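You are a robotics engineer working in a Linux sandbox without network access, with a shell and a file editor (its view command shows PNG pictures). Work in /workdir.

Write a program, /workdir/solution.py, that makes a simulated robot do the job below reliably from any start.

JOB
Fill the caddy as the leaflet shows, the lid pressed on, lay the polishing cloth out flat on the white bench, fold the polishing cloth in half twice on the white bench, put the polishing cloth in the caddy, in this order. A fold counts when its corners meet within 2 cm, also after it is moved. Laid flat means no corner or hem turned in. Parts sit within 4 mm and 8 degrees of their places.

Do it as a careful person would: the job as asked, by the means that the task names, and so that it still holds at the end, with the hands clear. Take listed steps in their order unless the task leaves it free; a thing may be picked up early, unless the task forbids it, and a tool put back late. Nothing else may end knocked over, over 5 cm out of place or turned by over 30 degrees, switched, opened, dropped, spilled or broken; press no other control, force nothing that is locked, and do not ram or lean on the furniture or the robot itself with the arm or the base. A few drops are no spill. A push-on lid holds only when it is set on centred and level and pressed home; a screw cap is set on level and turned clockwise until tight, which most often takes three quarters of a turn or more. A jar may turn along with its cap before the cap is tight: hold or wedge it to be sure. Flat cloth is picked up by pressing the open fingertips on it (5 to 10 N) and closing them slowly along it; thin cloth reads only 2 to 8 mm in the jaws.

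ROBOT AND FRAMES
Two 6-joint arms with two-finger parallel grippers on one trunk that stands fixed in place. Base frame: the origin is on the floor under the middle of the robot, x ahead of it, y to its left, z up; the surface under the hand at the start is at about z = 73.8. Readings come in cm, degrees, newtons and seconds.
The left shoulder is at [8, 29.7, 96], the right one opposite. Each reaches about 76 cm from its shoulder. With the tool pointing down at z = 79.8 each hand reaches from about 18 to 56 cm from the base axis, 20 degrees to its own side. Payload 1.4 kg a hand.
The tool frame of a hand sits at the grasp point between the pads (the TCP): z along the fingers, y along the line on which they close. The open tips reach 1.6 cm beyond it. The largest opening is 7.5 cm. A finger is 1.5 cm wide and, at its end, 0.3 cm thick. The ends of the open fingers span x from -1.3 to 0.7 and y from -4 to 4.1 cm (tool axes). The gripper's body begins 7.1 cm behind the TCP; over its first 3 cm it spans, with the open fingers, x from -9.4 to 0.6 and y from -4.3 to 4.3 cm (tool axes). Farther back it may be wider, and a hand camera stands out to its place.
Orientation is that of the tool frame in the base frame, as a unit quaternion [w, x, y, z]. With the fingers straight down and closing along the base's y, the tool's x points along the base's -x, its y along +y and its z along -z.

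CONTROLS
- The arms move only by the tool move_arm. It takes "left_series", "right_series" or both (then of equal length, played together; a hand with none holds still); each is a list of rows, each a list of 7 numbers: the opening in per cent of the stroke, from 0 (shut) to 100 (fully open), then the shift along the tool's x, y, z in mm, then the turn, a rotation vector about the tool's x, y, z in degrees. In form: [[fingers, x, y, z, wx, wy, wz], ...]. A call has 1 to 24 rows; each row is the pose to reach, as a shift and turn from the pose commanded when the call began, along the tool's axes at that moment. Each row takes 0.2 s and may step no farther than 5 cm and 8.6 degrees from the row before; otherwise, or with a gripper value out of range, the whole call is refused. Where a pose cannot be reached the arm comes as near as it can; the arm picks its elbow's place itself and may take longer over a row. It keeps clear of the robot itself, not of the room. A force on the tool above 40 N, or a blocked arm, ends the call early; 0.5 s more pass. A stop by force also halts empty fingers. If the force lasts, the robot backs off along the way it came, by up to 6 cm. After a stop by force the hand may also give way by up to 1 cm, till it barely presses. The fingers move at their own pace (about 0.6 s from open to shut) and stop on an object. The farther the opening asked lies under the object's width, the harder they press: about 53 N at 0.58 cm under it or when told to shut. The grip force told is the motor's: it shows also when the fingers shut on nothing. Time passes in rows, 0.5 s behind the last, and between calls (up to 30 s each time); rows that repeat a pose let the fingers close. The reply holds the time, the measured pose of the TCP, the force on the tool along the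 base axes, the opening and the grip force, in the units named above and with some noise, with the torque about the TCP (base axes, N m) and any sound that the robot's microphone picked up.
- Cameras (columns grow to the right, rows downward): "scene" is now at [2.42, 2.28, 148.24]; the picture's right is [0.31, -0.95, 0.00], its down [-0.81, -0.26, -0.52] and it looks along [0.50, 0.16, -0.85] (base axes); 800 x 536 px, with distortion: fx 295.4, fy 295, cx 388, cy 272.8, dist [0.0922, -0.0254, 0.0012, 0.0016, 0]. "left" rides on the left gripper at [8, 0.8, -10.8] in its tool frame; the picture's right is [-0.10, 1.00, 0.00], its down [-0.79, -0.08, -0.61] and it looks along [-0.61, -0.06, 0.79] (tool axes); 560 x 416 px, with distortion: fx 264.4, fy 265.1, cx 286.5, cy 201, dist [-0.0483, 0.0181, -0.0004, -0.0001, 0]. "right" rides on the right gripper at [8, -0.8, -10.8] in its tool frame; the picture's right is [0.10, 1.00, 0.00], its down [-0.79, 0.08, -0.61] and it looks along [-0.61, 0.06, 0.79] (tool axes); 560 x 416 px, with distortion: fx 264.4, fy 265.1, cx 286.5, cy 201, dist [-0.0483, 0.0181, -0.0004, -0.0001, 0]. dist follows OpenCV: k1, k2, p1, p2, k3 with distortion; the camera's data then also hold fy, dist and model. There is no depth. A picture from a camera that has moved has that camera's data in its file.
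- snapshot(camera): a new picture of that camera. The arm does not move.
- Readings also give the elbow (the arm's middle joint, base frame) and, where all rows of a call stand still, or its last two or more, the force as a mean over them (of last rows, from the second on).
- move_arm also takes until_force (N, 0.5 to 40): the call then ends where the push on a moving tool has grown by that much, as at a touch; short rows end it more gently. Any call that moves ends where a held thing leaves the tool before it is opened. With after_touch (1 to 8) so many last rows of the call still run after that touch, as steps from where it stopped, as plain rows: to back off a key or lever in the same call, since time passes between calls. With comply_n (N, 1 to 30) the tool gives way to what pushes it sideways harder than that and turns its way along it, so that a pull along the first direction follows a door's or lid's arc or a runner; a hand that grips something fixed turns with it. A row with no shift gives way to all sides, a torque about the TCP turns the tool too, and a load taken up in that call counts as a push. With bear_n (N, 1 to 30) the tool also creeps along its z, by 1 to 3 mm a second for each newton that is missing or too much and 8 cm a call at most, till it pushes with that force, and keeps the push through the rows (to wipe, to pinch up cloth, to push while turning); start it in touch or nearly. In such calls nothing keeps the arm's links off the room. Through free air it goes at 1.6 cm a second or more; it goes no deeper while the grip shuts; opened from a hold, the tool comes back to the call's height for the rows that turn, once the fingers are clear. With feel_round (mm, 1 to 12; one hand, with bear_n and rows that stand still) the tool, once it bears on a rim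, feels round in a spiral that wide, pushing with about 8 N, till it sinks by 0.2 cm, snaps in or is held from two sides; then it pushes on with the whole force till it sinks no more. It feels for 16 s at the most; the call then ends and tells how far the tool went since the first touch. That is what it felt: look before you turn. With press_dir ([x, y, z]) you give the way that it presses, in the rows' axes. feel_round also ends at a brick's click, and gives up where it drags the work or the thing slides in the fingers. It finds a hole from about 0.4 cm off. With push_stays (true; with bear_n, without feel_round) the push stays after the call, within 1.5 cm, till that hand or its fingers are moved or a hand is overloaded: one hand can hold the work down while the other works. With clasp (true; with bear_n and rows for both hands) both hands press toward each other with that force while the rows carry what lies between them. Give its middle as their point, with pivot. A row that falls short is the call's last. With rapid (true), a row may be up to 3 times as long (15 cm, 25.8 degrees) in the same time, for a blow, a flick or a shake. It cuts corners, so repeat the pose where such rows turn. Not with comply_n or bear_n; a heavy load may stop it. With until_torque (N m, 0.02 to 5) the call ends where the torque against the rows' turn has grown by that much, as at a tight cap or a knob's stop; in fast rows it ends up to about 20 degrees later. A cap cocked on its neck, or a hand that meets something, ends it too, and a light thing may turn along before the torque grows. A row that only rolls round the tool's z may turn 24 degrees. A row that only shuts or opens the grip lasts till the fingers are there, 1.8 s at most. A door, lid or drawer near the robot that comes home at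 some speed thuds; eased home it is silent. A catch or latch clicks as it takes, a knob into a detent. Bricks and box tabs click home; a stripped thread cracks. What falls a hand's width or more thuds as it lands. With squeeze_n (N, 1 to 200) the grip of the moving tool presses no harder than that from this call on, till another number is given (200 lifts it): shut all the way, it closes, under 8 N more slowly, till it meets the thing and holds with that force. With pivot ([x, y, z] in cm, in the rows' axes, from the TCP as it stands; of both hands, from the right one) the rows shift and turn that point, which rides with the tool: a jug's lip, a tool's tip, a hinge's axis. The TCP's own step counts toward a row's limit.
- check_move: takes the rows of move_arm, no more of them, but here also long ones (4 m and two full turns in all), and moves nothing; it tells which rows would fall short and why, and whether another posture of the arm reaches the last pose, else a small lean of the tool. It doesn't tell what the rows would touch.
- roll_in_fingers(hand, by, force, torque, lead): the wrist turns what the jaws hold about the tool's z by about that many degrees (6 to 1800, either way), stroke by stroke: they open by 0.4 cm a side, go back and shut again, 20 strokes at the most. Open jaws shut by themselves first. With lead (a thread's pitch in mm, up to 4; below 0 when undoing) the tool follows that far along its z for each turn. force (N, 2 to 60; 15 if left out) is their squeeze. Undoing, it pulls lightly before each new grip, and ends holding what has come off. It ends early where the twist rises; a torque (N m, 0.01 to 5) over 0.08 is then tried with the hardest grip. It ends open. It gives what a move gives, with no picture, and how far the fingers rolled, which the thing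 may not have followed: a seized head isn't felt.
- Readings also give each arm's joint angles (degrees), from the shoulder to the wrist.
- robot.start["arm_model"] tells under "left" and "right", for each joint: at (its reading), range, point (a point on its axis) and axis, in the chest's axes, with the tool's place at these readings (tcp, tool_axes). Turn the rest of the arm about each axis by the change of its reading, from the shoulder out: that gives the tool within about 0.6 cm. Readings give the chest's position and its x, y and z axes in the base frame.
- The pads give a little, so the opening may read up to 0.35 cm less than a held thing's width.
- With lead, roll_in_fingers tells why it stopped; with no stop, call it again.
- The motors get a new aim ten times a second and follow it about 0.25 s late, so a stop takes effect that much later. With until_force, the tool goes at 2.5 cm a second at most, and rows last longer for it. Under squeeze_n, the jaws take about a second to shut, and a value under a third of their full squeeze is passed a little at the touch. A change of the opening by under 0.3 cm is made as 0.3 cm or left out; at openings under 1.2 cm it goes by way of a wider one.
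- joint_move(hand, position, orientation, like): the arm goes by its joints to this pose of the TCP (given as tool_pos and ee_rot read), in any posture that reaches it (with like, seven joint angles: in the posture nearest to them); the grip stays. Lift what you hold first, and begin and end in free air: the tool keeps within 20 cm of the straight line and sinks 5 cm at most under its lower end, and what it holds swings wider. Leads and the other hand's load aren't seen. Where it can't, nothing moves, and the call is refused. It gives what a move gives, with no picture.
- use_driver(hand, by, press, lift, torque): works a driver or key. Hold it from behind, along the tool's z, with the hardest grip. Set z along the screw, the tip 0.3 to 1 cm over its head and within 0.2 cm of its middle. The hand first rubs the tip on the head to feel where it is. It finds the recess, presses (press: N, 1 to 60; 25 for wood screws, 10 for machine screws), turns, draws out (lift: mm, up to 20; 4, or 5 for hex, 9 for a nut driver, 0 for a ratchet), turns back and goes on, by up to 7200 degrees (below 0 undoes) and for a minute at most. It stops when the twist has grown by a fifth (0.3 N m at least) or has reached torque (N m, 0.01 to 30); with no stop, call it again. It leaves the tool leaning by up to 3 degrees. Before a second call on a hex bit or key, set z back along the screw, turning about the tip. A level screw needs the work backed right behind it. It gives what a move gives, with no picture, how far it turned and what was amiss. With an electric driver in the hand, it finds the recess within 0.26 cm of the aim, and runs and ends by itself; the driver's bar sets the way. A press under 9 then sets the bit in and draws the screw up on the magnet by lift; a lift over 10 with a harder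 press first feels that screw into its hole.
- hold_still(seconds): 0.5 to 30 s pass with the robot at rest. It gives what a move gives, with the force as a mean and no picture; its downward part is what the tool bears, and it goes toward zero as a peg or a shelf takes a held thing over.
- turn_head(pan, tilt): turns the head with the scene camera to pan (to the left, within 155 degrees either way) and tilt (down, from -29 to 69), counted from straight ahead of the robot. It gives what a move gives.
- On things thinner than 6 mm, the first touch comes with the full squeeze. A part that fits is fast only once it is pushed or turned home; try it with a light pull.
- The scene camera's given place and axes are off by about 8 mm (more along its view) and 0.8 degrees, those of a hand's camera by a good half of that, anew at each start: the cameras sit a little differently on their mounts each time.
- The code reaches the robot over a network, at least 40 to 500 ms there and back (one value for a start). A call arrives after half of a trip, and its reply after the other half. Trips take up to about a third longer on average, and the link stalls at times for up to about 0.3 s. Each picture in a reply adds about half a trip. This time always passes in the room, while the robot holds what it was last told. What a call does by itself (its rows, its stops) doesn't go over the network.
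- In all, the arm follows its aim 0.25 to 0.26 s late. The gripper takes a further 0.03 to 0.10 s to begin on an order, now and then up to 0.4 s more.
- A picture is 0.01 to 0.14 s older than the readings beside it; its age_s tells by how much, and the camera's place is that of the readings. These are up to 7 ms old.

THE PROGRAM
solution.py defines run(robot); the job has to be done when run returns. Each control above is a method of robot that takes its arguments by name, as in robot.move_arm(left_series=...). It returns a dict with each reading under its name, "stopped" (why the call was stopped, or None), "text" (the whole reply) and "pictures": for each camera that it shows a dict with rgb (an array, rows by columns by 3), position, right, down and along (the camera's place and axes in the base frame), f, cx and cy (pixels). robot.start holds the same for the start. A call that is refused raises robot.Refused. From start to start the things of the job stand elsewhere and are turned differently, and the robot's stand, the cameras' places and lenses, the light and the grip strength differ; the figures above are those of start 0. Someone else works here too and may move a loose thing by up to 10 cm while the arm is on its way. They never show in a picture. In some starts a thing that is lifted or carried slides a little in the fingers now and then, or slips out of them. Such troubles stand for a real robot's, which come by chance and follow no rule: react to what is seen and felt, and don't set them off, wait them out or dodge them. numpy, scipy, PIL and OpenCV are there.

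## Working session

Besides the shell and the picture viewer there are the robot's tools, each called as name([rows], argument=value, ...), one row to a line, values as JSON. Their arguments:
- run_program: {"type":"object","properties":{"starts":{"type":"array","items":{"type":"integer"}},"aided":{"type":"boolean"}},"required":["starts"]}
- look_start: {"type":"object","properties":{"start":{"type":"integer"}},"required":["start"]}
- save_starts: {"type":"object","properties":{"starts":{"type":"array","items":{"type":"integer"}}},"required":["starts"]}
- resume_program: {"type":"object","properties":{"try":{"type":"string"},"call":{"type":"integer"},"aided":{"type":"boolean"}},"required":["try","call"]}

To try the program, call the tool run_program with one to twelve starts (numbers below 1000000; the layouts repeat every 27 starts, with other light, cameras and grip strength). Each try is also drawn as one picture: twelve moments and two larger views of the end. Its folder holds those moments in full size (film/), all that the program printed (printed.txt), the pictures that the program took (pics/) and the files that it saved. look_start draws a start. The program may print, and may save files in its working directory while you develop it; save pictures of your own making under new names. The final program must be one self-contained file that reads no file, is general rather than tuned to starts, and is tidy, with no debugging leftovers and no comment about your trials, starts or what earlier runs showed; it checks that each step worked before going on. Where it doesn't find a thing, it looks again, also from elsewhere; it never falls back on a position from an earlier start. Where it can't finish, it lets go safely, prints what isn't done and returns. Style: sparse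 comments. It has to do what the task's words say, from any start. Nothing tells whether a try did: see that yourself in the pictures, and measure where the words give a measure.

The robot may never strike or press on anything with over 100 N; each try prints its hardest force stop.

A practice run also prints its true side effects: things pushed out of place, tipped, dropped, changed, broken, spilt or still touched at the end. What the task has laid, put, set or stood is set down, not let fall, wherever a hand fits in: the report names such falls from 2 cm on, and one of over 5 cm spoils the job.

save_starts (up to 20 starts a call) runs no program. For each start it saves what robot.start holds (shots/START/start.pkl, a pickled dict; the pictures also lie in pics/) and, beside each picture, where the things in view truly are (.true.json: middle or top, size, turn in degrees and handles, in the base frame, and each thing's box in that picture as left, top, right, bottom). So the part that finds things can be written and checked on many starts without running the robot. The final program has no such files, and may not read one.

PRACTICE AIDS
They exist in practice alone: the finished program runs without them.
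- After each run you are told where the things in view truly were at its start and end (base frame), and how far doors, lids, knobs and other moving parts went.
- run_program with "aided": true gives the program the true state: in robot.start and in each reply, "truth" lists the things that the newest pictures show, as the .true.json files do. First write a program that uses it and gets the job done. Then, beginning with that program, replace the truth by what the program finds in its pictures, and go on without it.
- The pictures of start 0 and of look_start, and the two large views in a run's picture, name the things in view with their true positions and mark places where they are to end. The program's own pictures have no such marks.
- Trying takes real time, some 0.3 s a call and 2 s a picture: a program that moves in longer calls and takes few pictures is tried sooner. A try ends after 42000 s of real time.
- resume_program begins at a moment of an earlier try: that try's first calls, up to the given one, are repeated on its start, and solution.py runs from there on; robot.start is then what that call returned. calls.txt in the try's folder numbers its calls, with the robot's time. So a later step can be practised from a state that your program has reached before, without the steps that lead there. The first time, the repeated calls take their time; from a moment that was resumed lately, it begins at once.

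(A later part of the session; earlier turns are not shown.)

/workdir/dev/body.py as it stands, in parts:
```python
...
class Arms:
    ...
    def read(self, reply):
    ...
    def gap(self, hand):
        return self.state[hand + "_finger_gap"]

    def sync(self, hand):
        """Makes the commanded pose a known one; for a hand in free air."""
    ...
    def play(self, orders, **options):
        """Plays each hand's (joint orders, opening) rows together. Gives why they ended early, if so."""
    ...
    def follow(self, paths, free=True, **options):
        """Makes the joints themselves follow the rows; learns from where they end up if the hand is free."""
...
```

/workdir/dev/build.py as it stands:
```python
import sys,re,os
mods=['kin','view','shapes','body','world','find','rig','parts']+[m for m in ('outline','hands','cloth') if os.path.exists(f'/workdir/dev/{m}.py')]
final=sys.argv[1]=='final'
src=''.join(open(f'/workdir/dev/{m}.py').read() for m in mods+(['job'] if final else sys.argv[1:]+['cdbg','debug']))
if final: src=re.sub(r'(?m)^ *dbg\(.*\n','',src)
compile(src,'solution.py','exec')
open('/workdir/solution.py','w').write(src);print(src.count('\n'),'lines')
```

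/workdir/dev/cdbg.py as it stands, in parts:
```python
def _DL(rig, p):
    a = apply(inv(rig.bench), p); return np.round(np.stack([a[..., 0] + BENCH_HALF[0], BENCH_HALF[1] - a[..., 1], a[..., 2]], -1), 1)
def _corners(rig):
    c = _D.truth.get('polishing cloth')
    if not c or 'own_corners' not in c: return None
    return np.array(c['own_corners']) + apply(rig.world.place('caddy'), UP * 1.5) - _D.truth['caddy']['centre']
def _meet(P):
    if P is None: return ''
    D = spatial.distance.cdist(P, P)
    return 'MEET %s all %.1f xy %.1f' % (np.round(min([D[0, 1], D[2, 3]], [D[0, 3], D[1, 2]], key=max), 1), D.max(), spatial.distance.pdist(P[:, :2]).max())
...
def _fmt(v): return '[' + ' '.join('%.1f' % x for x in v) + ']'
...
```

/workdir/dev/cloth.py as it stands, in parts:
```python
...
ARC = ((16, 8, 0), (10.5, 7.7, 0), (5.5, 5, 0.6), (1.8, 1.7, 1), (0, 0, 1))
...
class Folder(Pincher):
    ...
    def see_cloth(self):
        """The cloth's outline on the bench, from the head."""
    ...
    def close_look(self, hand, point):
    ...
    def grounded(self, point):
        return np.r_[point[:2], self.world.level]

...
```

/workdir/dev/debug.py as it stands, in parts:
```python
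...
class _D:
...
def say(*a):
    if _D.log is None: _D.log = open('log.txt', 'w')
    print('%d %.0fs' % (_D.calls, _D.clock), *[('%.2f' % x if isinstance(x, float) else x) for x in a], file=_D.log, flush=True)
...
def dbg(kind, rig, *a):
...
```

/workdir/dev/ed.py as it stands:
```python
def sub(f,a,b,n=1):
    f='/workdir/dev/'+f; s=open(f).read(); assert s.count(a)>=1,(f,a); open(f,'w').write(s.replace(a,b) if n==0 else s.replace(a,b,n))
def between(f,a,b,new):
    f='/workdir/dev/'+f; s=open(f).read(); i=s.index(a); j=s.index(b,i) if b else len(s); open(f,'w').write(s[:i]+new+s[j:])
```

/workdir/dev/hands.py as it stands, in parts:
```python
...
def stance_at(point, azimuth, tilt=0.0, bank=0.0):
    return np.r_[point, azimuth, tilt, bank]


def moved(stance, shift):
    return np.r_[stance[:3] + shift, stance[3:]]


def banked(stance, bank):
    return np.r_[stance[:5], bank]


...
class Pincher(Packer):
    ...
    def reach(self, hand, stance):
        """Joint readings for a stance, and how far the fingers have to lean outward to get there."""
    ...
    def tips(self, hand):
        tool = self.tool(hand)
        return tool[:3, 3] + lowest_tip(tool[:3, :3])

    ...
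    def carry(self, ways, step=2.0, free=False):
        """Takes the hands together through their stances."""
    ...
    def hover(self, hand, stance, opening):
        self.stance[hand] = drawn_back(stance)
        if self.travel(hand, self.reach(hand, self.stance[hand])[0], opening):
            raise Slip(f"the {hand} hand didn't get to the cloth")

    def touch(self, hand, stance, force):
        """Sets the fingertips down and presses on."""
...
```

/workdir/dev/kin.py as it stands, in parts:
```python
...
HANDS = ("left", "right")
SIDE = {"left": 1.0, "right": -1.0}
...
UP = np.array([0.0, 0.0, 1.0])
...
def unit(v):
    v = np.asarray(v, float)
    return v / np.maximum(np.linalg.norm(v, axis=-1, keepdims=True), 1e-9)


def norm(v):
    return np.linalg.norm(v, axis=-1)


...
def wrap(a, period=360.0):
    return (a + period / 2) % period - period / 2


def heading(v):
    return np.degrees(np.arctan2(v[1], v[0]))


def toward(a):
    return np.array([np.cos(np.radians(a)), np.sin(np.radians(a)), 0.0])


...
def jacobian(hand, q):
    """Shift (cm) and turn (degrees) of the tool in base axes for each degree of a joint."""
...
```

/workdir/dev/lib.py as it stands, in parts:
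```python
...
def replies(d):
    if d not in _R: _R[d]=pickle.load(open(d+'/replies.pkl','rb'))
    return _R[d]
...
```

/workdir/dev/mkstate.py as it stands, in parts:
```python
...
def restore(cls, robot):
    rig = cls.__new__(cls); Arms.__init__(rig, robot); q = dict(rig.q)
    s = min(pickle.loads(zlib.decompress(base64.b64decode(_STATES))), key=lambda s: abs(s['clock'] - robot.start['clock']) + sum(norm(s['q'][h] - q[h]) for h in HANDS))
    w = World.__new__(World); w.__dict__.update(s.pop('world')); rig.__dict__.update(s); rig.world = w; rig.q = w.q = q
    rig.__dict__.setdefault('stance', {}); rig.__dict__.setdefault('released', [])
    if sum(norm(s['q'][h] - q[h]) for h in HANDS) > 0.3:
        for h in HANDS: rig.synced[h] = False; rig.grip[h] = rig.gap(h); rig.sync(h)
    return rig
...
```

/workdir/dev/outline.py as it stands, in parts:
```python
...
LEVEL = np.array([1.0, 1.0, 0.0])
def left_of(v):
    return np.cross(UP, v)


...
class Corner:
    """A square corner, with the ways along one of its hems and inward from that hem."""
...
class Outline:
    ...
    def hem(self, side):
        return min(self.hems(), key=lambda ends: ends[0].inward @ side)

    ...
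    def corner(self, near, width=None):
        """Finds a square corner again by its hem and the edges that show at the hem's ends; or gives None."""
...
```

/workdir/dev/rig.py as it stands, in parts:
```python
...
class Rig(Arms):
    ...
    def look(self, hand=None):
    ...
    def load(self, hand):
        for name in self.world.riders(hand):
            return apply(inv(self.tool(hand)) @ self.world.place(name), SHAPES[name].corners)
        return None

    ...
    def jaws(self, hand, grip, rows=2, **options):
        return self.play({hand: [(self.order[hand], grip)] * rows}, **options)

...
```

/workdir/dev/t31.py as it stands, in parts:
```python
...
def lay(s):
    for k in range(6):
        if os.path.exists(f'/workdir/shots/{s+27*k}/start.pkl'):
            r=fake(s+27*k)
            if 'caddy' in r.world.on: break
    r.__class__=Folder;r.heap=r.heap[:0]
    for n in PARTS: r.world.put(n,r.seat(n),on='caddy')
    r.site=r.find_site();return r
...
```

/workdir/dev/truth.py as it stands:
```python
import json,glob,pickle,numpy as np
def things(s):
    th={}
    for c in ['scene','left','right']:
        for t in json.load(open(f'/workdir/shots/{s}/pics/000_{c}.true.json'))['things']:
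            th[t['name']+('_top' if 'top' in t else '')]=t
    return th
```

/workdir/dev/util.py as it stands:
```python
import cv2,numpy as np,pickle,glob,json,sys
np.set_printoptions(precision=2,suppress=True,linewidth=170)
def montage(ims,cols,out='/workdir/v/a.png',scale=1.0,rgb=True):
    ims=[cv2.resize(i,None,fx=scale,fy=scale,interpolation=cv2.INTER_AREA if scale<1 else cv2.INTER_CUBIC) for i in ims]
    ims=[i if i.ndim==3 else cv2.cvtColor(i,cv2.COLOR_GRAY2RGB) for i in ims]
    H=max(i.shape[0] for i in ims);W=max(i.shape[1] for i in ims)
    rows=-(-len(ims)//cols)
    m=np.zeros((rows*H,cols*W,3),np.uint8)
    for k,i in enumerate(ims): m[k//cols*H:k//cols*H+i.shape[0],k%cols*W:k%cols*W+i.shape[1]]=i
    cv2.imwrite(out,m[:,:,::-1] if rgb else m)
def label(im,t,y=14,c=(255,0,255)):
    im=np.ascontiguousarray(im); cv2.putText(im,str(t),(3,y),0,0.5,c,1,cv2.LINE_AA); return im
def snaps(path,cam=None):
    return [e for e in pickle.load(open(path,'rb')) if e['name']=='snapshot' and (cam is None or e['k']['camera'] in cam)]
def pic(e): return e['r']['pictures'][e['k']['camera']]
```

```bash
cd /workdir/dev && cat cdbg.py && cat kin.py | sed -n 60,161p
```

```text
def _DL(rig, p):
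    a = apply(inv(rig.bench), p); return np.round(np.stack([a[..., 0] + BENCH_HALF[0], BENCH_HALF[1] - a[..., 1], a[..., 2]], -1), 1)
def _corners(rig):
    c = _D.truth.get('polishing cloth')
    if not c or 'own_corners' not in c: return None
    return np.array(c['own_corners']) + apply(rig.world.place('caddy'), UP * 1.5) - _D.truth['caddy']['centre']
def _meet(P):
    if P is None: return ''
    D = spatial.distance.cdist(P, P)
    return 'MEET %s all %.1f xy %.1f' % (np.round(min([D[0, 1], D[2, 3]], [D[0, 3], D[1, 2]], key=max), 1), D.max(), spatial.distance.pdist(P[:, :2]).max())
def dbg_flaw(o, *m): o.measures = m
def dbg_cloth(rig, o, sides):
    v = _D.view; S = 6
    d, l = np.meshgrid(np.arange(47, -3, -1 / S), np.arange(-1, 64, 1 / S), indexing='ij')
    im = sample(v.rgb, v.project(apply(rig.bench, np.stack([d - BENCH_HALF[0], BENCH_HALF[1] - l, 0 * d], -1))))
    def px(p): a = _DL(rig, v.at_height(v.project(p), rig.world.level)); return np.array([int((a[1] + 1) * S), int((47 - a[0]) * S)])
    for t in o.vertices(): cv2.putText(im, '%.0f' % (100 * t.square), tuple(px(t.point - t.inward * 2) + [-8, 4]), 0, 0.45, (255, 0, 0), 1)
    P = _corners(rig); f = o.flaw(sides)
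    for k, p in enumerate(P if P is not None else []):
        cv2.circle(im, tuple(px(p)), 2, (0, 0, 255), -1); cv2.putText(im, str(k), tuple(px(p) + [3, -3]), 0, 0.4, (0, 0, 255), 1)
    dbg('image', rig, 'top', im)
    say('CLOTH', len(sides), 'area %.2f' % (o.area / CLOTH_SIDE ** 2), 'flaw', float(f), *[np.round(m, 1) for m in o.measures if f < 3], *(('open', _D.truth['polishing cloth']['lies_open'], np.round(P[:, 2] - rig.world.level, 1) if f < 3 else '', _meet(P) if sides else '') if P is not None else ()))
    if f < 1.5 or not getattr(_D, 'once', 0): _D.once = 1; dbg('stage', rig, 's%d' % _D.calls); _D.notes.pop()
    _D.notes.append('%s%.0f' % ('aFG'[len(sides)], 100 * o.area / CLOTH_SIDE ** 2))
    _D.n = getattr(_D, 'n', 0) + 1
    if _D.n > globals().get('MAXN', 99) or (globals().get('STRICT') and sides and f > 1): raise KeyError('enough')
def dbg_close(rig, v, o): o.view = v
def dbg_corner(rig, o, c, f):
    im = sample(o.view.rgb, o.view.project(plane_grid(o.plane, o.half, o.CELL)))
    def px(p): return tuple(np.round((apply(inv(o.plane), p)[:2] + o.half) / o.CELL).astype(int)[::-1].tolist())
    cv2.circle(im, px(c.point), 2, (255, 0, 0), -1)
    for leg in (f.along, f.inward) if f else []: cv2.line(im, px(f.point), px(f.point + 6 * leg), (0, 0, 255), 1)
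    P = _corners(rig); b = ''; A = np.array([c.along, c.inward, UP])
    if P is not None and f:
        low = P[P[:, 2] < rig.world.level + 2.5]; b = (f.point - low[np.argmin(norm((low - f.point) * LEVEL))]) if len(low) else np.zeros(3)
        _D.bias = {**getattr(_D, 'bias', {}), o.view.hand: b * LEVEL * (norm(b * LEVEL) < 2)}; b = np.round(A @ b, 1)
    say('  corner', f and np.round(A @ (f.point - c.point), 1)[:2], 'seen-true', b)
    cv2.imwrite('k%03d.jpg' % _D.calls, im[::-1, ::-1, ::-1])
def dbg_hold(rig, value, cost, hold): say('  hold', float(value), float(cost), *['%s %s %.2f' % (h[0], _DL(rig, t.point)[:2], getattr(t, 'square', 9)) for h, t in hold.items()])
def _ways(rig, ways): return ['%s %s>%s roll %.0f>%.0f tilt %d bank %d lean %s' % (h[0], *[_DL(rig, s[:3])[:2].round().astype(int) for s in w[[0, -1]]], *[s[3] - heading(s[:3] - arm_root(h)) for s in w[[0, -1]]], w[0, 4], w[-1, 5], rig.reach(h, w[-1])[1]) for h, w in (ways or {}).items()]
def dbg_lay(rig, cost, ways): say('  lay', float(cost), *_ways(rig, ways))
def dbg_half(rig, S): _D.half = {h: '%.1f/%.0f' % (rig.gap(h), rig.state[h + '_finger_force']) for h in S}
def dbg_pinch(rig, S): say('  pinch', *['%s %s %.2f %s' % (h[0], _D.half[h], rig.gap(h), s[3:].round()) for h, s in S.items()], getattr(_D, 'level', ''))
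def _fmt(v): return '[' + ' '.join('%.1f' % x for x in v) + ']'
def dbg_mates(rig, mates): _D.mates = mates
def dbg_down(rig, mates):
    _D.mates = mates = mates or _D.mates
    for h, m in mates.items() if globals().get('DOWN') else []:
        v = rig.look(h); cv2.imwrite('p%03d.jpg' % _D.calls, v.rgb[:, :, ::-1]); P = _corners(rig); t = rig.tips(h); A = np.array([m.along, m.inward, UP])
        if len(mates) == 1: A = rot_z(rig.stance[h][3]).T
        if P is None: continue
        near = [k for k in range(4) if norm((P[k] - t) * LEVEL) < (11 if len(mates) > 1 else 30) and P[k, 2] > t[2] - 14]
        say('  DOWN', h[0], 'z %.1f' % (t[2] - rig.world.level), rig.gap(h), *['%d%s' % (k, np.round(A @ (P[k] + getattr(_D, 'bias', {}).get(h, 0) - rig.grounded(t)), 1)) for k in near], _meet(P) if len(near) > 1 else '')
def dbg_end(rig):
    rig.look(); say('END', _meet(_corners(rig))); _D.notes.append(_meet(_corners(rig)))
def dbg_tell(rig, tag, azimuth, hands):
    if not globals().get('DOWN'): return
    for h in hands: v = rig.look(h); cv2.imwrite('m%03d.jpg' % _D.calls, v.rgb[:, :, ::-1])
    P = _corners(rig); A = np.array([toward(azimuth + 90), toward(azimuth), UP])
    if P is not None: say('T', tag, *['%.2f' % rig.gap(h) for h in HANDS], *[_fmt(A @ (p - rig.grounded(P.mean(0)))) for p in P], _meet(P))
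def dbg_lack(rig, lack):
    P = _corners(rig); say('  lack', lack, *(['D %.1f/%.1f z' % (norm((P[0] - P[2])[:2]), norm((P[1] - P[3])[:2])), _fmt(P[:, 2] - rig.world.level), np.argmin(norm(P - rig.tips(_D.view.hand)))] if P is not None else []))
def dbg_level(rig, b): _D.level = ' '.join('%.1f' % v for v in b.values())
def dbg_tow(rig, hand):
    v = rig.look(hand) if rig.grip[hand] else _D.view; cv2.imwrite('p%03d.jpg' % _D.calls, v.rgb[:, :, ::-1]); P = _corners(rig)
    if P is not None: say('  TOW', rig.gap(hand), _fmt(apply(inv(rig.world.place('caddy')), P.mean(0)) - TRAY_MIDDLE), _meet(P))


def apply(T, pts):
    return np.asarray(pts, float) @ T[:3, :3].T + T[:3, 3]


def shifted(T, d):
    return pose(T[:3, :3], T[:3, 3] + d)


def twist(v):
    return pose(rot_vec(v[3:]), v[:3])


def untwist(T):
    return np.r_[T[:3, 3], turn_of(T[:3, :3])]


def blend(A, B, t):
    return A @ twist(t * untwist(inv(A) @ B))


def wrap(a, period=360.0):
    return (a + period / 2) % period - period / 2


def heading(v):
    return np.degrees(np.arctan2(v[1], v[0]))


def toward(a):
    return np.array([np.cos(np.radians(a)), np.sin(np.radians(a)), 0.0])


def tool_axes(azimuth, tilt):
    """Jaws level, fingers leaning from straight down toward the azimuth."""
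    return rot_z(azimuth) @ rot_y(-tilt) @ np.diag([-1.0, 1.0, -1.0])


# ---------------------------------------------------------------- arm model

SHOULDER_OUT, UPPER_ARM, WRIST_LINK = 2.0, 26.4, 7.4
FOREARM = np.array([24.5, 0.0, 6.0])
WRIST_TO_TCP = np.array([4.4, 0.0, 16.63])
TOOL_AT_ZERO = np.array([[0.0, 0, 1], [0, 1, 0], [-1, 0, 0]])
JOINT_MIN = np.array([-145.0, -52, 16, -87, -86, -116])
JOINT_MAX = np.array([145.0, 116, 172, 87, 86, 116])


def arm_root(hand):
    return np.array([6.0, 30.0 * SIDE[hand], 96.0])


def chain(hand, q):
    """Tool pose and the points shoulder, elbow, forearm's end, wrist."""
    R = rot_z(q[0])
    shoulder = arm_root(hand) + R[:, 0] * SHOULDER_OUT
    R = R @ rot_y(q[1])
    elbow = shoulder + R[:, 2] * UPPER_ARM
    R = R @ rot_y(q[2] - 90)
    fore = elbow + R @ FOREARM
    R = R @ rot_y(q[3])
    wrist = fore + R[:, 0] * WRIST_LINK
    R = R @ rot_z(q[4]) @ rot_x(q[5]) @ TOOL_AT_ZERO
    return pose(R, wrist + R @ WRIST_TO_TCP), np.array([shoulder, elbow, fore, wrist])


def fk(hand, q):
    return chain(hand, q)[0]


def ik(hand, T, strict=True):
    R = T[:3, :3]
    w = T[:3, 3] - R @ WRIST_TO_TCP - arm_root(hand)
    q1 = heading(w)
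    M = rot_z(-q1) @ R @ TOOL_AT_ZERO.T
    q5 = np.degrees(np.arcsin(np.clip(M[1, 0], -1, 1)))
    pitch = np.degrees(np.arctan2(-M[2, 0], M[0, 0]))
    q6 = np.degrees(np.arctan2(-M[1, 2], M[1, 1]))
    out = np.hypot(w[0], w[1]) - SHOULDER_OUT - WRIST_LINK * np.cos(np.radians(pitch))
    up = w[2] + WRIST_LINK * np.sin(np.radians(pitch))
    a, b = UPPER_ARM, norm(FOREARM)
    c = (out * out + up * up - a * a - b * b) / (2 * a * b)
    if strict and abs(c) > 1:
        return None
    bend = np.arccos(np.clip(c, -1, 1))
    q2 = np.degrees(np.arctan2(out, up) - np.arctan2(b * np.sin(bend), a + b * np.cos(bend)))
    q3 = np.degrees(bend + np.arctan2(FOREARM[2], FOREARM[0]))
    q = np.array([q1, q2, q3, wrap(pitch + 90 - q2 - q3), q5, q6])
    if strict and ((q < JOINT_MIN) | (q > JOINT_MAX)).any():
        return None
    return q


def jacobian(hand, q):
    """Shift (cm) and turn (degrees) of the tool in base axes for each degree of a joint."""
    T, (shoulder, elbow, fore, wrist) = chain(hand, q)
    plane = rot_z(q[0])
    axes = np.array([UP, plane[:, 1], plane[:, 1], plane[:, 1],
                     (plane @ rot_y(q[1] + q[2] + q[3] - 90))[:, 2], T[:3, 2]])
    at = np.array([arm_root(hand), shoulder, elbow, fore, wrist, wrist])
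    return np.vstack([np.radians(np.cross(axes, T[:3, 3] - at)).T, axes.T])
```

```bash
cd /workdir/dev && cp hands.py hands_pinch.py && cp cloth.py cloth_pinch.py && cat > ex.py <<'EOF'

def opened(stance, gap):
    b = np.radians(stance[5])
    return moved(stance, left_of(toward(stance[3])) * np.sign(b) * np.cos(b) * gap / 2 + UP * abs(np.sin(b)) * (gap / 2 + 0.3))
def ST(c, az, a, i, z, tilt, bank):
    az = az + wrap(heading(c.along) - az, 180)
    return stance_at(np.r_[c.at(a, i)[:2], LV + z], az, tilt, bank * np.sign(left_of(toward(az)) @ c.inward))
def tell(rig, hand, c, tag, pic=1, near=9):
    v = rig.look(hand); pic and cv2.imwrite('m%03d.jpg' % _D.calls, v.rgb[40:380, 95:475, ::-1]); P = _corners(rig); A = np.array([c.along, c.inward, UP]); o = rig.grounded(c.point)
    say('T', hand[0], tag, '%.2f' % rig.gap(hand), 'tip', _fmt(A @ (rig.tips(hand) - o)), 'b %d l' % rig.stance[hand][5], rig.reach(hand, rig.stance[hand])[1], *['%d' % k + _fmt(A @ (p - o)) for k, p in enumerate(P) if norm((p - c.point) * LEVEL) < near], _meet(P) if tag == 'off' else '')
def sweep(rig, hand, c, az, a0, a1, bite, tilt, b0=25, b1=32, gap=4.5):
    s = opened(ST(c, az, a0, -0.7, 0, tilt, b0), gap); rig.touch(hand, s, 3); z = rig.tips(hand)[2] - s[2] - 0.1
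    rig.carry({hand: [opened(ST(c, az, a1, bite, z, tilt, b1), gap)]}, 0.4)
    for g, up in ((3, .3), (2, .6), (1, .9), (0, 1.0)):
        rig.follow({hand: [(rig.reach(hand, opened(ST(c, az, a1, bite + .3 * up, z + up, tilt, b1), g))[0], g)] * 2}, False, squeeze_n=8)
    rig.jaws(hand, 0); rig.stance[hand] = opened(ST(c, az, a1, bite + .3, z + 1, tilt, b1), 0)
def fit_bank(rig, hand, s, sign):
    for b in np.arange(s[5] * sign, -50, -4):
        if not rig.reach(hand, banked(s, b * sign))[1]: break
    return banked(s, b * sign)
def take2(rig, tilt=12, aside=3.3):
    global LV; LV = rig.world.level
    o = rig.see_cloth(); X, Y = rig.site[:3, 0], rig.site[:3, 1]
    C = {h: max(o.hem(-X), key=lambda c: c.point @ Y * SIDE[h]) for h in HANDS}; M = {h: max(o.hem(X), key=lambda c: c.point @ Y * SIDE[h]) for h in HANDS}
    AZ = {h: heading(X) + wrap(heading(C[h].along) - heading(X)) for h in HANDS}
    for h in HANDS: rig.hover(h, ST(C[h], AZ[h], 4, 0, 0, tilt, 0), 4.5)
    for h in HANDS:
        C[h] = rig.close_look(h, C[h].point).corner(C[h]) or C[h]
        sweep(rig, h, C[h], AZ[h], aside + 4.5, aside, 1.7, tilt)
    rig.carry({h: [ST(C[h], AZ[h], aside, 2.5, 3, tilt, 32)] for h in HANDS}, 1)
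    for h in HANDS: rig.sync(h); tell(rig, h, C[h], 'lift')
    return C, M, AZ
def finish(rig, M, AZ, aside, short, low, tilt, bank, width=None, arc=ARC):
    def at(h, back, z, share):
        return fit_bank(rig, h, ST(M[h], AZ[h], aside, short + back, low + z, tilt, bank * share), np.sign(left_of(toward(AZ[h])) @ M[h].inward))
    for k, part in enumerate((arc[:-3], arc[-3:-2], arc[-2:-1], arc[-1:])):
        for h in M if k else []:
            o = rig.close_look(h, M[h].point); f = o.corner(M[h], width) or M[h]; dbg('corner', rig, o, M[h], f); M[h] = f
        rig.carry({h: [at(h, *x) for x in part] for h in M}, 1.2, free=True)
    rig.carry({h: [rig.stance[h]] for h in M}, free=True)
    for h in M: tell(rig, h, M[h], 'down')
    rig.play({h: [(rig.order[h], 6.5)] * 3 for h in M})
    for h in M: tell(rig, h, M[h], 'open')
    rig.carry({h: [moved(rig.stance[h], -M[h].inward * 2 + UP * 2), moved(rig.stance[h], -M[h].inward * 2 + UP * 6)] for h in M}, 1)
    for h in M: tell(rig, h, M[h], 'off')
EOF
cat > e33.py <<'EOF'

def run(robot):
    rig = restore(Folder, robot)
    C, M, AZ = take2(rig)
    edge = min(_DL(rig, c.point)[0] for c in C.values()); tow = min(edge + 12, 16); say('T edge', edge, tow)
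    rig.carry({h: [ST(C[h], AZ[h], 3.3, 2, 8, 12, 30), ST(C[h], AZ[h], 3.3, 1.7 + 11 - tow, 16, 12, 15)] for h in HANDS}, 1.5, free=True)
    M = {h: Corner(m.point - C[h].inward * tow, m.along, m.inward) for h, m in M.items()}
    for h in HANDS: tell(rig, h, M[h], 'top', 0)
    finish(rig, M, AZ, 3.3, 2.5, 2.2, 12, 0)
    rig.sides.append(-M['left'].inward); rig.see_cloth()
EOF
python build.py state ex e33
```

```text
2951 lines
```

resume_program(try="070_start62", call=237, aided=true)

```text
start 62: the program ran to its end; ended at 515 s after 56 calls; force stops 1, the hardest at 63 N; side effects: none; picture: runs/101_start62/film.png
truly, at the start (base frame, cm): caddy middle [43.3, -35.8, 74.8], turned 95.0 degrees; beeswax tin middle [40.4, -9.2, 75.5], turned -154.0 degrees; round wax brush middle [62.6, -11.0, 78.8], turned -18.0 degrees; small oil flask middle [43.5, -20.6, 77.4], turned 171.0 degrees; cork block middle [62.1, 7.3, 75.7], turned 7.0 degrees; tin lid middle [54.2, 1.4, 73.8], turned 74.0 degrees; polishing cloth middle [45.7, 29.8, 75.3], its own corners [[49.3, 26.7, 73.4], [53.8, 34.4, 76.4], [46.0, 34.9, 74.5], [32.7, 26.7, 73.4]], 24% lying open; white bench top [60.1, -1.3, 73.3], turned -88.0 degrees; caddy top [47.2, -35.4, 73.9], turned 95.0 degrees; brush stand middle [53.6, -14.5, 74.5], turned -88.0 degrees
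truly, at the end (base frame, cm): caddy middle [43.3, -35.8, 74.8], turned 95.0 degrees; beeswax tin middle [33.1, -43.9, 76.1], turned 151.0 degrees; round wax brush middle [32.6, -38.7, 79.4], turned -82.0 degrees; small oil flask middle [32.3, -34.3, 78.0], turned -144.0 degrees; cork block middle [31.7, -28.9, 76.3], turned -84.0 degrees; tin lid middle [33.1, -43.9, 78.0], turned 10.0 degrees; polishing cloth middle [38.9, 5.8, 74.0], its own corners [[51.8, 18.6, 74.3], [27.3, 17.3, 74.3], [47.4, -2.7, 75.0], [42.8, -8.8, 75.0]], 54% lying open; white bench top [60.1, -1.3, 73.3], turned -88.0 degrees; caddy top [47.2, -35.4, 73.9], turned 95.0 degrees
a99 F54 real 131s
```

```bash
cd /workdir/dev && ./ll 170 4 0.8
```

```text
3 444s CLOTH 0 area 0.99 flaw 0.37 [-0.3 -0.5  0.  -0.4] 1.10 0.30 open 0.97 [0.8 0.1 0.3 1.6] 
11 464s   ! {'stopped': 'stopped in row 2 (left hand): the force on the tool passed its limit at 63 N (the readings are fr
29 485s T l lift 0.00 tip [3.3 3.0 3.5] b 32 l 0 1[0.2 -0.5 0.1] 
31 486s T r lift 0.18 tip [3.6 2.6 3.1] b -32 l 0 2[0.6 1.7 4.5] 
31 486s T edge 4.60 16
33 490s T l top 0.00 tip [3.7 16.8 16.0] b 15 l 0 
34 490s T r top 0.18 tip [3.1 17.0 15.8] b -15 l 0 3[-4.1 1.0 1.6] 
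36 493s   corner [0. 0.] seen-true [-6.7  7.2 -0.9]
37 493s   corner [ 0.1 -1.6] seen-true [ 4.2 -2.7 -1.5]
39 496s   corner [0. 0.] seen-true [-6.7  7.2 -0.9]
40 496s   corner [-0. -0.] seen-true [ 4.8 -1.4 -1.5]
42 498s   corner [0. 0.] seen-true [-6.7  7.3 -0.9]
43 498s   corner [-0.   0.2] seen-true [ 4.8 -1.2 -1.5]
46 501s T l down 0.00 tip [3.4 2.4 2.2] b 0 l 0 
47 501s T r down 0.18 tip [3.5 2.4 2.3] b 0 l 0 2[0.5 2.1 4.0] 3[-4.8 1.2 1.6] 
49 503s T l open 6.48 tip [3.4 2.4 2.3] b 0 l 0 
50 503s T r open 6.48 tip [3.6 2.4 2.3] b 0 l 0 2[2.5 -1.3 1.7] 3[-4.8 1.1 1.7] 
52 506s T l off 6.48 tip [3.3 0.5 8.1] b 0 l 0 MEET [24.5  7.6] all 30.4 xy 30.4
53 506s T r off 6.48 tip [3.2 0.5 7.9] b 0 l 0 2[2.5 -1.3 1.7] 3[-4.8 1.1 1.7] MEET [24.5  7.6] all 30.4 xy 30.4
56 514s CLOTH 1 area 0.54 flaw 4.40 open 0.54  MEET [24.5  7.6] all 30.4 xy 30.4
```

View /workdir/v/a.png

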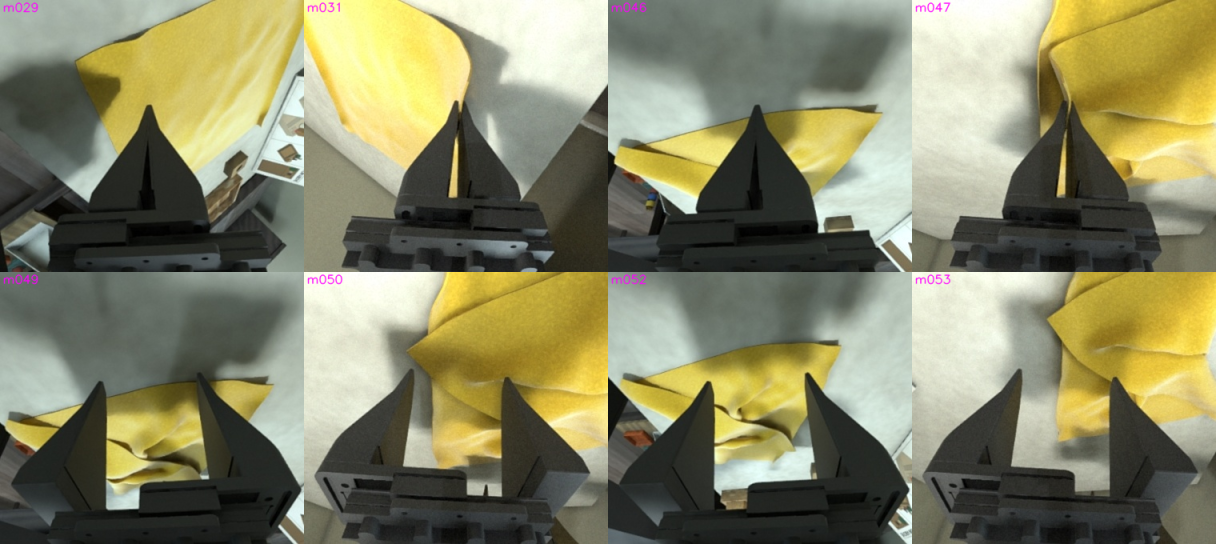

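```bash
cd /workdir/runs/101_start62 && grep -n '^11 \|^10 \|^9 \|^8 \|^12 ' log.txt | cut -c1-600; sed -n 240,252p calls.txt | cut -c1-260; grep -h "passed its limit" ../100_start62/log.txt | cut -c1-400; cat /workdir/dev/debug.py | head -70
```

```text
11:8 459s     follow l n3 [-0.01 -0.23  0.04  0.54 -0.15 -0.1 ] 
12:9 460s touch left [-0.2   0.07 -0.03]
13:10 464s     follow l n13 [ -2.39  -2.45   1.49   0.94 -10.17  -3.65] 
14:11 464s   ! {'stopped': 'stopped in row 2 (left hand): the force on the tool passed its limit at 63 N (the readings are fr
15:11 464s     follow l n2 [ -1.68  -2.47   0.45   2.18 -11.43  -3.29] stopped in row 2 (left hand): the force on the tool passed its limit at 63 N (the readings are from after the stop); the commanded pose is now the measured one
16:12 466s     follow l n2 [-0.06  0.11  0.35 -0.69  1.32  0.4 ] 
240 444.3 s snapshot
241 450.5 s move_arm
242 455.6 s move_arm
243 455.7 s snapshot
244 457.9 s move_arm
245 459.2 s move_arm
246 460.3 s move_arm
247 463.5 s move_arm
248 464.4 s move_arm
249 465.7 s move_arm
250 466.7 s move_arm
251 467.8 s move_arm
252 468.9 s move_arm
125 631s   ! {'stopped': 'stopped in row 2 (left hand): the force on the tool passed its limit at 42 N (the readings are fr
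125 631s     follow l n2 [-0.53 -0.38 -0.71  0.98 -4.07 -0.57] stopped in row 2 (left hand): the force on the tool passed its limit at 42 N (the readings are from after the stop); the commanded pose is now the measured one


import time as _time, pickle as _pickle, os as _os, traceback as _tb
np.set_printoptions(precision=2, suppress=True, linewidth=200)
_N = {'tin':'beeswax tin','lid':'tin lid','brush':'round wax brush','flask':'small oil flask','cork':'cork block','stand':'brush stand','caddy':'caddy','cloth':'polishing cloth'}
class _D:
    log = None; calls = 0; truth = {}; clock = 0; replies = []; last = {}; notes = []; mates = {}
class Spy:
    def __init__(self, robot):
        self.r = robot; self.start = robot.start; self.Refused = robot.Refused; self.note(robot.start, 'start', {})
    def note(self, r, name, k):
        t = r.get('truth')
        for x in ((t['things'] if isinstance(t, dict) else t) if t else []):
            _D.truth[x['name'] + ('_top' if 'top' in x else '')] = x
        _D.clock = r.get('clock', _D.clock); _D.last = r
        slim = {a: b for a, b in r.items() if a not in ('pictures', 'text')}
        slim['pictures'] = {c: {a: b for a, b in p.items() if a != 'rgb'} for c, p in r.get('pictures', {}).items()}
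        _D.replies.append((name, k, slim))
        odd = {a: b for a, b in slim.items() if b and not a.startswith(('left_', 'right_', 'chest', 'head', 'clock', 'truth', 'pictures', 'arm_model')) and 'joints allow' not in a and 'stops so far' not in a}
        if odd and _D.calls > getattr(_D, 'quiet', 0): _D.quiet = _D.calls + 6 * ('stopped' not in odd); say('  !', str(odd).replace(' hand out of reach, approached as far as the arm can', '')[:110])
    def __getattr__(self, name):
        def f(**k):
            if _time.time() - _D.t0 > globals().get('LIMIT', 3000): raise KeyError('time')
            r = getattr(self.r, name)(**k); _D.calls += 1; self.note(r, name, k); return r
        return f
def say(*a):
    if _D.log is None: _D.log = open('log.txt', 'w')
    print('%d %.0fs' % (_D.calls, _D.clock), *[('%.2f' % x if isinstance(x, float) else x) for x in a], file=_D.log, flush=True)
def _err(rig, name):
    t = _D.truth.get(_N.get(name))
    if t is None or name not in rig.world.on: return ''
    return 'err %s' % (apply(rig.world.place(name), UP * SHAPES[name].height / 2) - t['centre'])
def dbg(kind, rig, *a):
    if kind == 'follow':
        paths, why = a
        say('    follow', *['%s n%d %s' % (h[0], len(p), rig.q[h] - p[-1][0]) for h, p in paths.items()], why or '')
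    elif kind == 'look':
        a[0].n = _D.calls; _D.view = a[0]
        _D.replies[-1][2]['view'] = dict(T=a[0].T, white=getattr(a[0], 'white', None), q=dict(rig.q), bench=rig.bench if 'bench' in rig.world.slot else None, tools={h: rig.tool(h) for h in HANDS}, gaps={h: rig.gap(h) for h in HANDS}, clear=np.packbits(a[0].clear), things={n: rig.world.place(n) for n in rig.world.on})
    elif kind == 'observe':
        view, name, support = a
        say('   obs', view.hand, name, float(support), _err(rig, name))
        if support < 0.62:
            im = view.rgb.copy(); im[~view.clear] //= 2
            for p in np.round(edge_pixels(view, SHAPES[name], inv(view.T) @ rig.world.place(name))[1]).astype(int): im[p[1]:p[1] + 2, p[0]:p[0] + 2] = (255, 0, 255)
            cv2.imwrite('o%03d_%s.jpg' % (view.n, name), im[:, :, ::-1])
    elif kind == 'track': say('  track', a[0].hand, a[1], float(a[2]), a[3] is not None and a[3][:3, 3], a[3] is not None and a[3][2, 2] < .9 and 'LYING')
    elif kind == 'route': say('   route', a[0], a[1], float(a[2]), a[3])
    elif kind == 'plan':
        b = a[1]; say('PLAN', a[0], float(b[0]), *((b[1], b[2].tilt, b[2].azimuth, b[3], b[4] is not None and b[4][:3, 3]) if len(b) > 2 else a[2:]))
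    elif kind == 'at': say('  at', a[1], (rig.tool(a[0]) - a[2])[:3, 3], rig.state[a[0] + '_wrist_force'])
    elif kind == 'align': say('  align', *a)
    elif kind == 'say': say('  ', a[1], rig.tool(a[0])[:3, 3], rig.gap(a[0]), rig.state[a[0] + '_wrist_force'])
    elif kind == 'slip': say('SLIP', a[0]); _D.notes.append('%d:%s' % (_D.calls, a[0]))
    elif kind == 'stage':
        say('STAGE', *a); _D.notes.append('%s@%d' % (a[0], _D.calls))
        _pickle.dump({k: v.__dict__ if k == 'world' else v for k, v in rig.__dict__.items() if k not in ('robot', 'state')}, open('state_%s.pkl' % a[0], 'wb'))
    elif kind == 'image': cv2.imwrite('c%03d_%s.jpg' % (_D.calls, a[0]), a[1][:, :, ::-1])
    elif 'dbg_' + kind in globals(): globals()['dbg_' + kind](rig, *a)
    else: say(kind, *a)
_run = run
def run(robot):
    t = _D.t0 = _time.time()
    try:
        _run(Spy(robot))
    except Exception:
        say(_tb.format_exc()); print(_tb.format_exc().splitlines()[-1])
    print(' '.join(_D.notes)[-400:], 'real %.0fs' % (_time.time() - t))
    _pickle.dump(_D.replies, open('replies.pkl', 'wb'))
```

```bash
cd /workdir/dev && cat > rp.py <<'EOF'
import pickle,sys,glob
R=pickle.load(open(glob.glob('/workdir/runs/%s_start%s/replies.pkl'%(sys.argv[1],sys.argv[2]))[0],'rb'));h=sys.argv[3]
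for k in map(int,sys.argv[4:]):
    n,a,r=R[k];print(k,n,*[r.get(h+x) for x in('_tool_pos','_joint angles','_wrist_force','_wrist_torque')],{x[:40]:str(v)[:200] for x,v in r.items() if v and not x.startswith(('left_','right_','chest','head','clock','truth','pictures'))})
EOF
python rp.py 101 62 left 8 9 10 11 12; python rp.py 101 62 right 10; python rp.py 100 62 left 122 123 125
```

```text
8 move_arm [30.64, 18.04, 75.45] [35.8, 16.4, 0.0, 155.2, -17.1, 93.8, -55.7] [-1.5, 1.3, 6.0] [-0.01, 0.18, -0.03] {"left joints allow a turn about the tool'": '[60.0, -80.0]'}
9 move_arm [30.61, 18.06, 75.43] [35.8, 16.4, 0.0, 155.4, -17.4, 93.7, -55.7] [-0.7, 0.3, 6.8] [-0.02, 0.24, -0.04] {"left joints allow a turn about the tool'": '[60.0, -70.0]'}
10 move_arm [30.76, 18.59, 75.26] [27.4, 16.1, 0.0, 162.6, -31.0, 81.0, -63.0] [-16.3, -6.1, 28.4] [-0.17, 0.78, 0.1] {"left joints allow a turn about the tool'": '[50.0, -200.0]'}
11 move_arm [30.55, 18.46, 75.22] [27.4, 16.1, 0.0, 162.8, -31.0, 80.2, -62.8] [-0.4, -1.1, 1.1] [-0.05, 0.19, 0.01] {'stopped': 'stopped in row 2 (left hand): the force on the tool passed its limit at 63 N (the readings are from after the stop); the commanded pose is now the measured one', "left joints allow a turn about the tool'": '[50.0, -200.0]', 'stops so far': '1, the hardest at 63 N', 'stopped in row 2 (left hand)': 'the force on the tool passed its limit at 63 N (the readings are from after the stop); the commanded pose is now the measured one'}
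12 move_arm [32.29, 22.63, 75.4] [25.9, 18.3, 0.0, 163.4, -34.2, 93.0, -66.4] [-0.7, -2.0, -1.2] [-0.06, -0.1, 0.11] {"left joints allow a turn about the tool'": '[50.0, -200.0]', 'stops so far': '1, the hardest at 63 N'}
10 move_arm [30.22, -2.25, 80.08] [49.0, 32.9, 0.0, 103.5, 37.2, 81.2, -37.7] [-1.0, -1.4, 1.5] [-0.07, 0.02, -0.05] {"left joints allow a turn about the tool'": '[50.0, -200.0]'}
122 move_arm [31.28, 17.22, 75.36] [34.8, 18.3, 0.0, 148.6, -8.1, 91.1, -55.6] [-3.0, 1.1, 8.7] [0.0, 0.09, 0.04] {"left joints allow a turn about the tool'": '[60.0, -190.0]'}
123 move_arm [32.68, 20.86, 75.38] [24.8, 17.1, 0.0, 159.5, -27.1, 86.1, -66.3] [-7.3, -3.9, 10.1] [-0.08, 0.25, 0.1] {"left joints allow a turn about the tool'": '[40.0, -200.0]'}
125 move_arm [32.69, 21.09, 75.25] [24.3, 17.3, 0.0, 159.5, -27.2, 85.9, -66.9] [-0.2, 0.2, 0.7] [0.06, 0.18, 0.03] {'stopped': 'stopped in row 2 (left hand): the force on the tool passed its limit at 42 N (the readings are from after the stop); the commanded pose is now the measured one', "left joints allow a turn about the tool'": '[50.0, -200.0]', 'stops so far': '1, the hardest at 42 N', 'stopped in row 2 (left hand)': 'the force on the tool passed its limit at 42 N (the readings are from after the stop); the commanded pose is now the measured one'}
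```

```bash
cd /workdir/dev && cat > t34.py <<'EOF'
exec(open('t31.py').read().split('for s in map')[0]);exec(open('ex.py').read())
r=lay(8);LV=r.world.level
def jam(hand,st,t):
    q,l=r.reach(hand,st);J=jacobian(hand,q)[:3];C=J@np.diag(1/r.STIFFNESS)@np.degrees(J.T)/100
    return (C[2]@t)/C[2,2],C[2,2],l
for p in ((30,22),(36,22),(42,22),(50,22),(30,0),(40,0),(36,40),(44,40)):
    out=str(p)
    for nm,c in (('near',Corner(np.array([*p,LV]),np.array([0,-1.,0]),np.array([1.,0,0]))),('side',Corner(np.array([*p,LV]),np.array([1.,0,0]),np.array([0,-1.,0])))):
      out+=' | '+nm
      for tilt,b in ((0,25),(12,25),(12,15),(12,50)):
        st=opened(ST(c,heading(c.along),7,0,0,tilt,b),4.5)
        out+=' '+'/'.join('%.1f'%jam('left',st,unit(-c.along+c.inward*k))[0] for k in (0,.25,.55))
      out+=' C%.3f'%jam('left',st,UP)[1]
    print(out)
EOF
python t34.py; cat lib.py | head -20
```

```text
(30, 22) | near -0.5/-0.2/0.1 -0.7/-0.4/-0.0 -0.7/-0.4/0.0 -0.4/-0.2/-0.0 C0.214 | side -0.6/-0.5/-0.3 -0.9/-0.8/-0.6 -1.1/-0.9/-0.7 -0.5/-0.4/-0.2 C0.242
(36, 22) | near -0.4/-0.1/0.2 -0.5/-0.2/0.1 -0.5/-0.2/0.1 -0.4/-0.2/0.0 C0.296 | side -0.5/-0.4/-0.3 -0.8/-0.7/-0.5 -0.9/-0.8/-0.6 -0.5/-0.4/-0.3 C0.308
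(42, 22) | near -0.3/-0.1/0.2 -0.4/-0.1/0.2 -0.4/-0.1/0.2 -0.3/-0.1/0.1 C0.388 | side -0.5/-0.4/-0.3 -0.7/-0.6/-0.5 -0.7/-0.7/-0.5 -0.5/-0.4/-0.3 C0.387
(50, 22) | near -0.2/-0.0/0.2 -0.2/-0.0/0.2 -0.2/-0.0/0.2 -0.2/-0.1/0.1 C0.524 | side -0.4/-0.4/-0.3 -0.5/-0.5/-0.4 -0.6/-0.5/-0.4 -0.4/-0.3/-0.3 C0.512
(30, 0) | near -0.5/-0.3/-0.2 -0.6/-0.5/-0.3 -0.6/-0.5/-0.3 -0.5/-0.4/-0.2 C0.399 | side -0.4/-0.3/-0.1 -0.6/-0.4/-0.2 -0.6/-0.4/-0.2 -0.5/-0.3/-0.2 C0.398
(40, 0) | near -0.4/-0.2/-0.1 -0.5/-0.3/-0.2 -0.5/-0.3/-0.2 -0.4/-0.3/-0.2 C0.518 | side -0.4/-0.3/-0.1 -0.5/-0.4/-0.2 -0.5/-0.4/-0.2 -0.4/-0.3/-0.2 C0.517
(36, 40) | near 0.1/0.4/0.8 0.1/0.5/0.8 0.1/0.5/0.8 0.1/0.3/0.5 C0.304 | side -0.4/-0.4/-0.3 -0.7/-0.6/-0.6 -0.8/-0.8/-0.7 -0.4/-0.3/-0.3 C0.312
(44, 40) | near 0.1/0.4/0.6 0.1/0.3/0.6 0.1/0.3/0.6 0.1/0.3/0.5 C0.416 | side -0.4/-0.3/-0.3 -0.6/-0.5/-0.5 -0.6/-0.6/-0.6 -0.4/-0.3/-0.3 C0.416
import sys,time,os; sys.path.insert(0,'/workdir/dev')
from util import *
from truth import things
MODS=[m for m in ('kin','view','shapes','body','world','find','rig','parts','outline','hands','cloth','job') if os.path.exists(f'/workdir/dev/{m}.py')]
def dbg(*a,**k): pass
for m in MODS: exec(compile(open(f'/workdir/dev/{m}.py').read(),f'/workdir/dev/{m}.py','exec'))
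NAMES={'tin':'beeswax tin','lid':'tin lid','brush':'round wax brush','flask':'small oil flask','cork':'cork block','stand':'brush stand','caddy':'caddy'}
def joints(st,h):
    a=st[h+'_joint angles'];s=SIDE[h]
    return np.array([-s*a[0],a[1],a[3],a[4],s*(a[5]-90),-s*a[6]])
def mask_robot(v,st):
    B=inv(v.T);m=v.hull(apply(B,SHELF.corners+SHELF_AT),3)
    for h in HANDS:
        q=joints(st,h)
        for a,b,r in limbs(h,q): m|=v.hull(apply(B,np.vstack([a+BALL*(r+.7),b+BALL*(r+.7)])),3)
        for P in gripper_parts(7.5): m|=v.hull(apply(B@fk(h,q),P),5)
    v.clear=~m
def draw(v,shape,T,im,c=(255,0,255)):
    _,px,_=edge_pixels(v,shape,T)
    for p in np.round(px).astype(int): im[p[1],p[0]]=c
```

```bash
cd /workdir/dev && sed -i 's|return (C\[2\]@t)/C\[2,2\],C\[2,2\],l|F=np.linalg.solve(C,-t);return F[2]/norm(F[:2]),C[2,2],l|' t34.py && python t34.py
```

```text
(30, 22) | near -0.1/0.4/0.7 -0.9/0.1/0.7 -0.8/-0.1/0.4 -0.2/0.4/0.6 C0.214 | side -0.7/-0.5/-0.1 -1.0/-1.0/-0.6 -1.1/-1.0/-0.7 -0.6/-0.6/-0.2 C0.242
(36, 22) | near -0.1/0.4/0.6 -0.7/0.1/0.6 -0.6/-0.1/0.4 -0.4/0.3/0.6 C0.296 | side -0.6/-0.5/-0.3 -0.9/-0.8/-0.6 -0.9/-0.9/-0.7 -0.5/-0.5/-0.4 C0.308
(42, 22) | near -0.2/0.3/0.6 -0.6/0.1/0.6 -0.5/-0.0/0.4 -0.5/0.3/0.6 C0.388 | side -0.5/-0.5/-0.4 -0.7/-0.7/-0.6 -0.8/-0.7/-0.6 -0.5/-0.5/-0.4 C0.387
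(50, 22) | near -0.2/0.2/0.5 -0.5/0.1/0.5 -0.4/0.0/0.4 -0.5/0.3/0.6 C0.524 | side -0.5/-0.5/-0.4 -0.6/-0.5/-0.5 -0.6/-0.6/-0.5 -0.4/-0.4/-0.4 C0.512
(30, 0) | near -0.6/-0.4/-0.2 -0.8/-0.7/-0.4 -0.8/-0.7/-0.4 -0.6/-0.6/-0.2 C0.399 | side -0.6/-0.3/0.1 -0.8/-0.6/-0.1 -0.7/-0.5/-0.2 -0.7/-0.5/0.1 C0.398
(40, 0) | near -0.5/-0.4/-0.1 -0.7/-0.6/-0.3 -0.6/-0.5/-0.3 -0.6/-0.5/-0.1 C0.518 | side -0.5/-0.4/-0.2 -0.7/-0.6/-0.4 -0.6/-0.6/-0.4 -0.6/-0.5/-0.3 C0.517
(36, 40) | near 0.8/1.0/1.1 0.4/1.0/1.2 0.3/0.7/1.1 0.2/0.6/0.8 C0.304 | side -0.4/-0.4/-0.3 -0.7/-0.7/-0.6 -0.8/-0.8/-0.8 -0.4/-0.4/-0.3 C0.312
(44, 40) | near 0.6/0.8/0.9 0.3/0.7/1.0 0.2/0.6/0.8 0.3/0.7/0.8 C0.416 | side -0.4/-0.4/-0.3 -0.6/-0.6/-0.5 -0.6/-0.6/-0.6 -0.4/-0.3/-0.3 C0.416
```

```bash
cd /workdir/dev && python - <<'EOF'
from ed import *
sub('ex.py',"""    s = opened(ST(c, az, a0, -0.7, 0, tilt, b0), gap); rig.touch(hand, s, 3); z = rig.tips(hand)[2] - s[2] - 0.1
    rig.carry({hand: [opened(ST(c, az, a1, bite, z, tilt, b1), gap)]}, 0.4)
    for g, up in ((3, .3), (2, .6), (1, .9), (0, 1.0)):""","""    s = opened(ST(c, az, a0, -0.6, 0, tilt, b0), gap); rig.touch(hand, s, 2); z = rig.tips(hand)[2] - s[2] - 0.1
    rig.carry({hand: [opened(ST(c, az, a0 + (a1 - a0) * k, i, z + up, tilt, b), gap) for k, i, up, b in ((.18, -.6, 0, b0), (.72, .8, 0, b0), (1, bite, .3, b1))]}, 0.5)
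    say('T F', rig.state[hand + '_wrist_force'])
    for g, up in ((3, .5), (2, .7), (1, .9), (0, 1.0)):""")
sub('ex.py',"ST(C[h], AZ[h], 4, 0, 0, tilt, 0), 4.5)","ST(C[h], AZ[h], -1, 0, 0, tilt, 0), 4.5)")
sub('ex.py',"aside + 4.5, aside","aside + (9 if h == 'left' else 6), aside")
sub('ex.py',"aside=3.3","aside=2.8")
EOF
sed -i 's/3\.3/2.8/g' e33.py; python build.py state ex e33
```

```text
2952 lines
```

resume_program(try="070_start62", call=237, aided=true)

```text
start 62: the program ran to its end; ended at 517 s after 53 calls; force stops 0; side effects: none; picture: runs/102_start62/film.png
truly, at the start (base frame, cm): caddy middle [43.3, -35.8, 74.8], turned 95.0 degrees; beeswax tin middle [40.4, -9.2, 75.5], turned -154.0 degrees; round wax brush middle [62.6, -11.0, 78.8], turned -18.0 degrees; small oil flask middle [43.5, -20.6, 77.4], turned 171.0 degrees; cork block middle [62.1, 7.3, 75.7], turned 7.0 degrees; tin lid middle [54.2, 1.4, 73.8], turned 74.0 degrees; polishing cloth middle [45.7, 29.8, 75.3], its own corners [[49.3, 26.7, 73.4], [53.8, 34.4, 76.4], [46.0, 34.9, 74.5], [32.7, 26.7, 73.4]], 24% lying open; white bench top [60.1, -1.3, 73.3], turned -88.0 degrees; caddy top [47.2, -35.4, 73.9], turned 95.0 degrees; brush stand middle [53.6, -14.5, 74.5], turned -88.0 degrees
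truly, at the end (base frame, cm): caddy middle [43.3, -35.8, 74.8], turned 95.0 degrees; beeswax tin middle [33.1, -43.9, 76.1], turned 151.0 degrees; round wax brush middle [32.6, -38.7, 79.4], turned -82.0 degrees; small oil flask middle [32.3, -34.3, 78.0], turned -144.0 degrees; cork block middle [31.7, -28.9, 76.3], turned -84.0 degrees; tin lid middle [33.1, -43.9, 78.0], turned 10.0 degrees; polishing cloth middle [38.3, 10.1, 73.6], its own corners [[46.3, 24.5, 73.4], [45.5, 24.3, 73.8], [44.1, -4.5, 74.8], [44.1, -3.8, 74.7]], 50% lying open; white bench top [60.1, -1.3, 73.3], turned -88.0 degrees; caddy top [47.2, -35.4, 73.9], turned 95.0 degrees
a99 F49 real 193s
```

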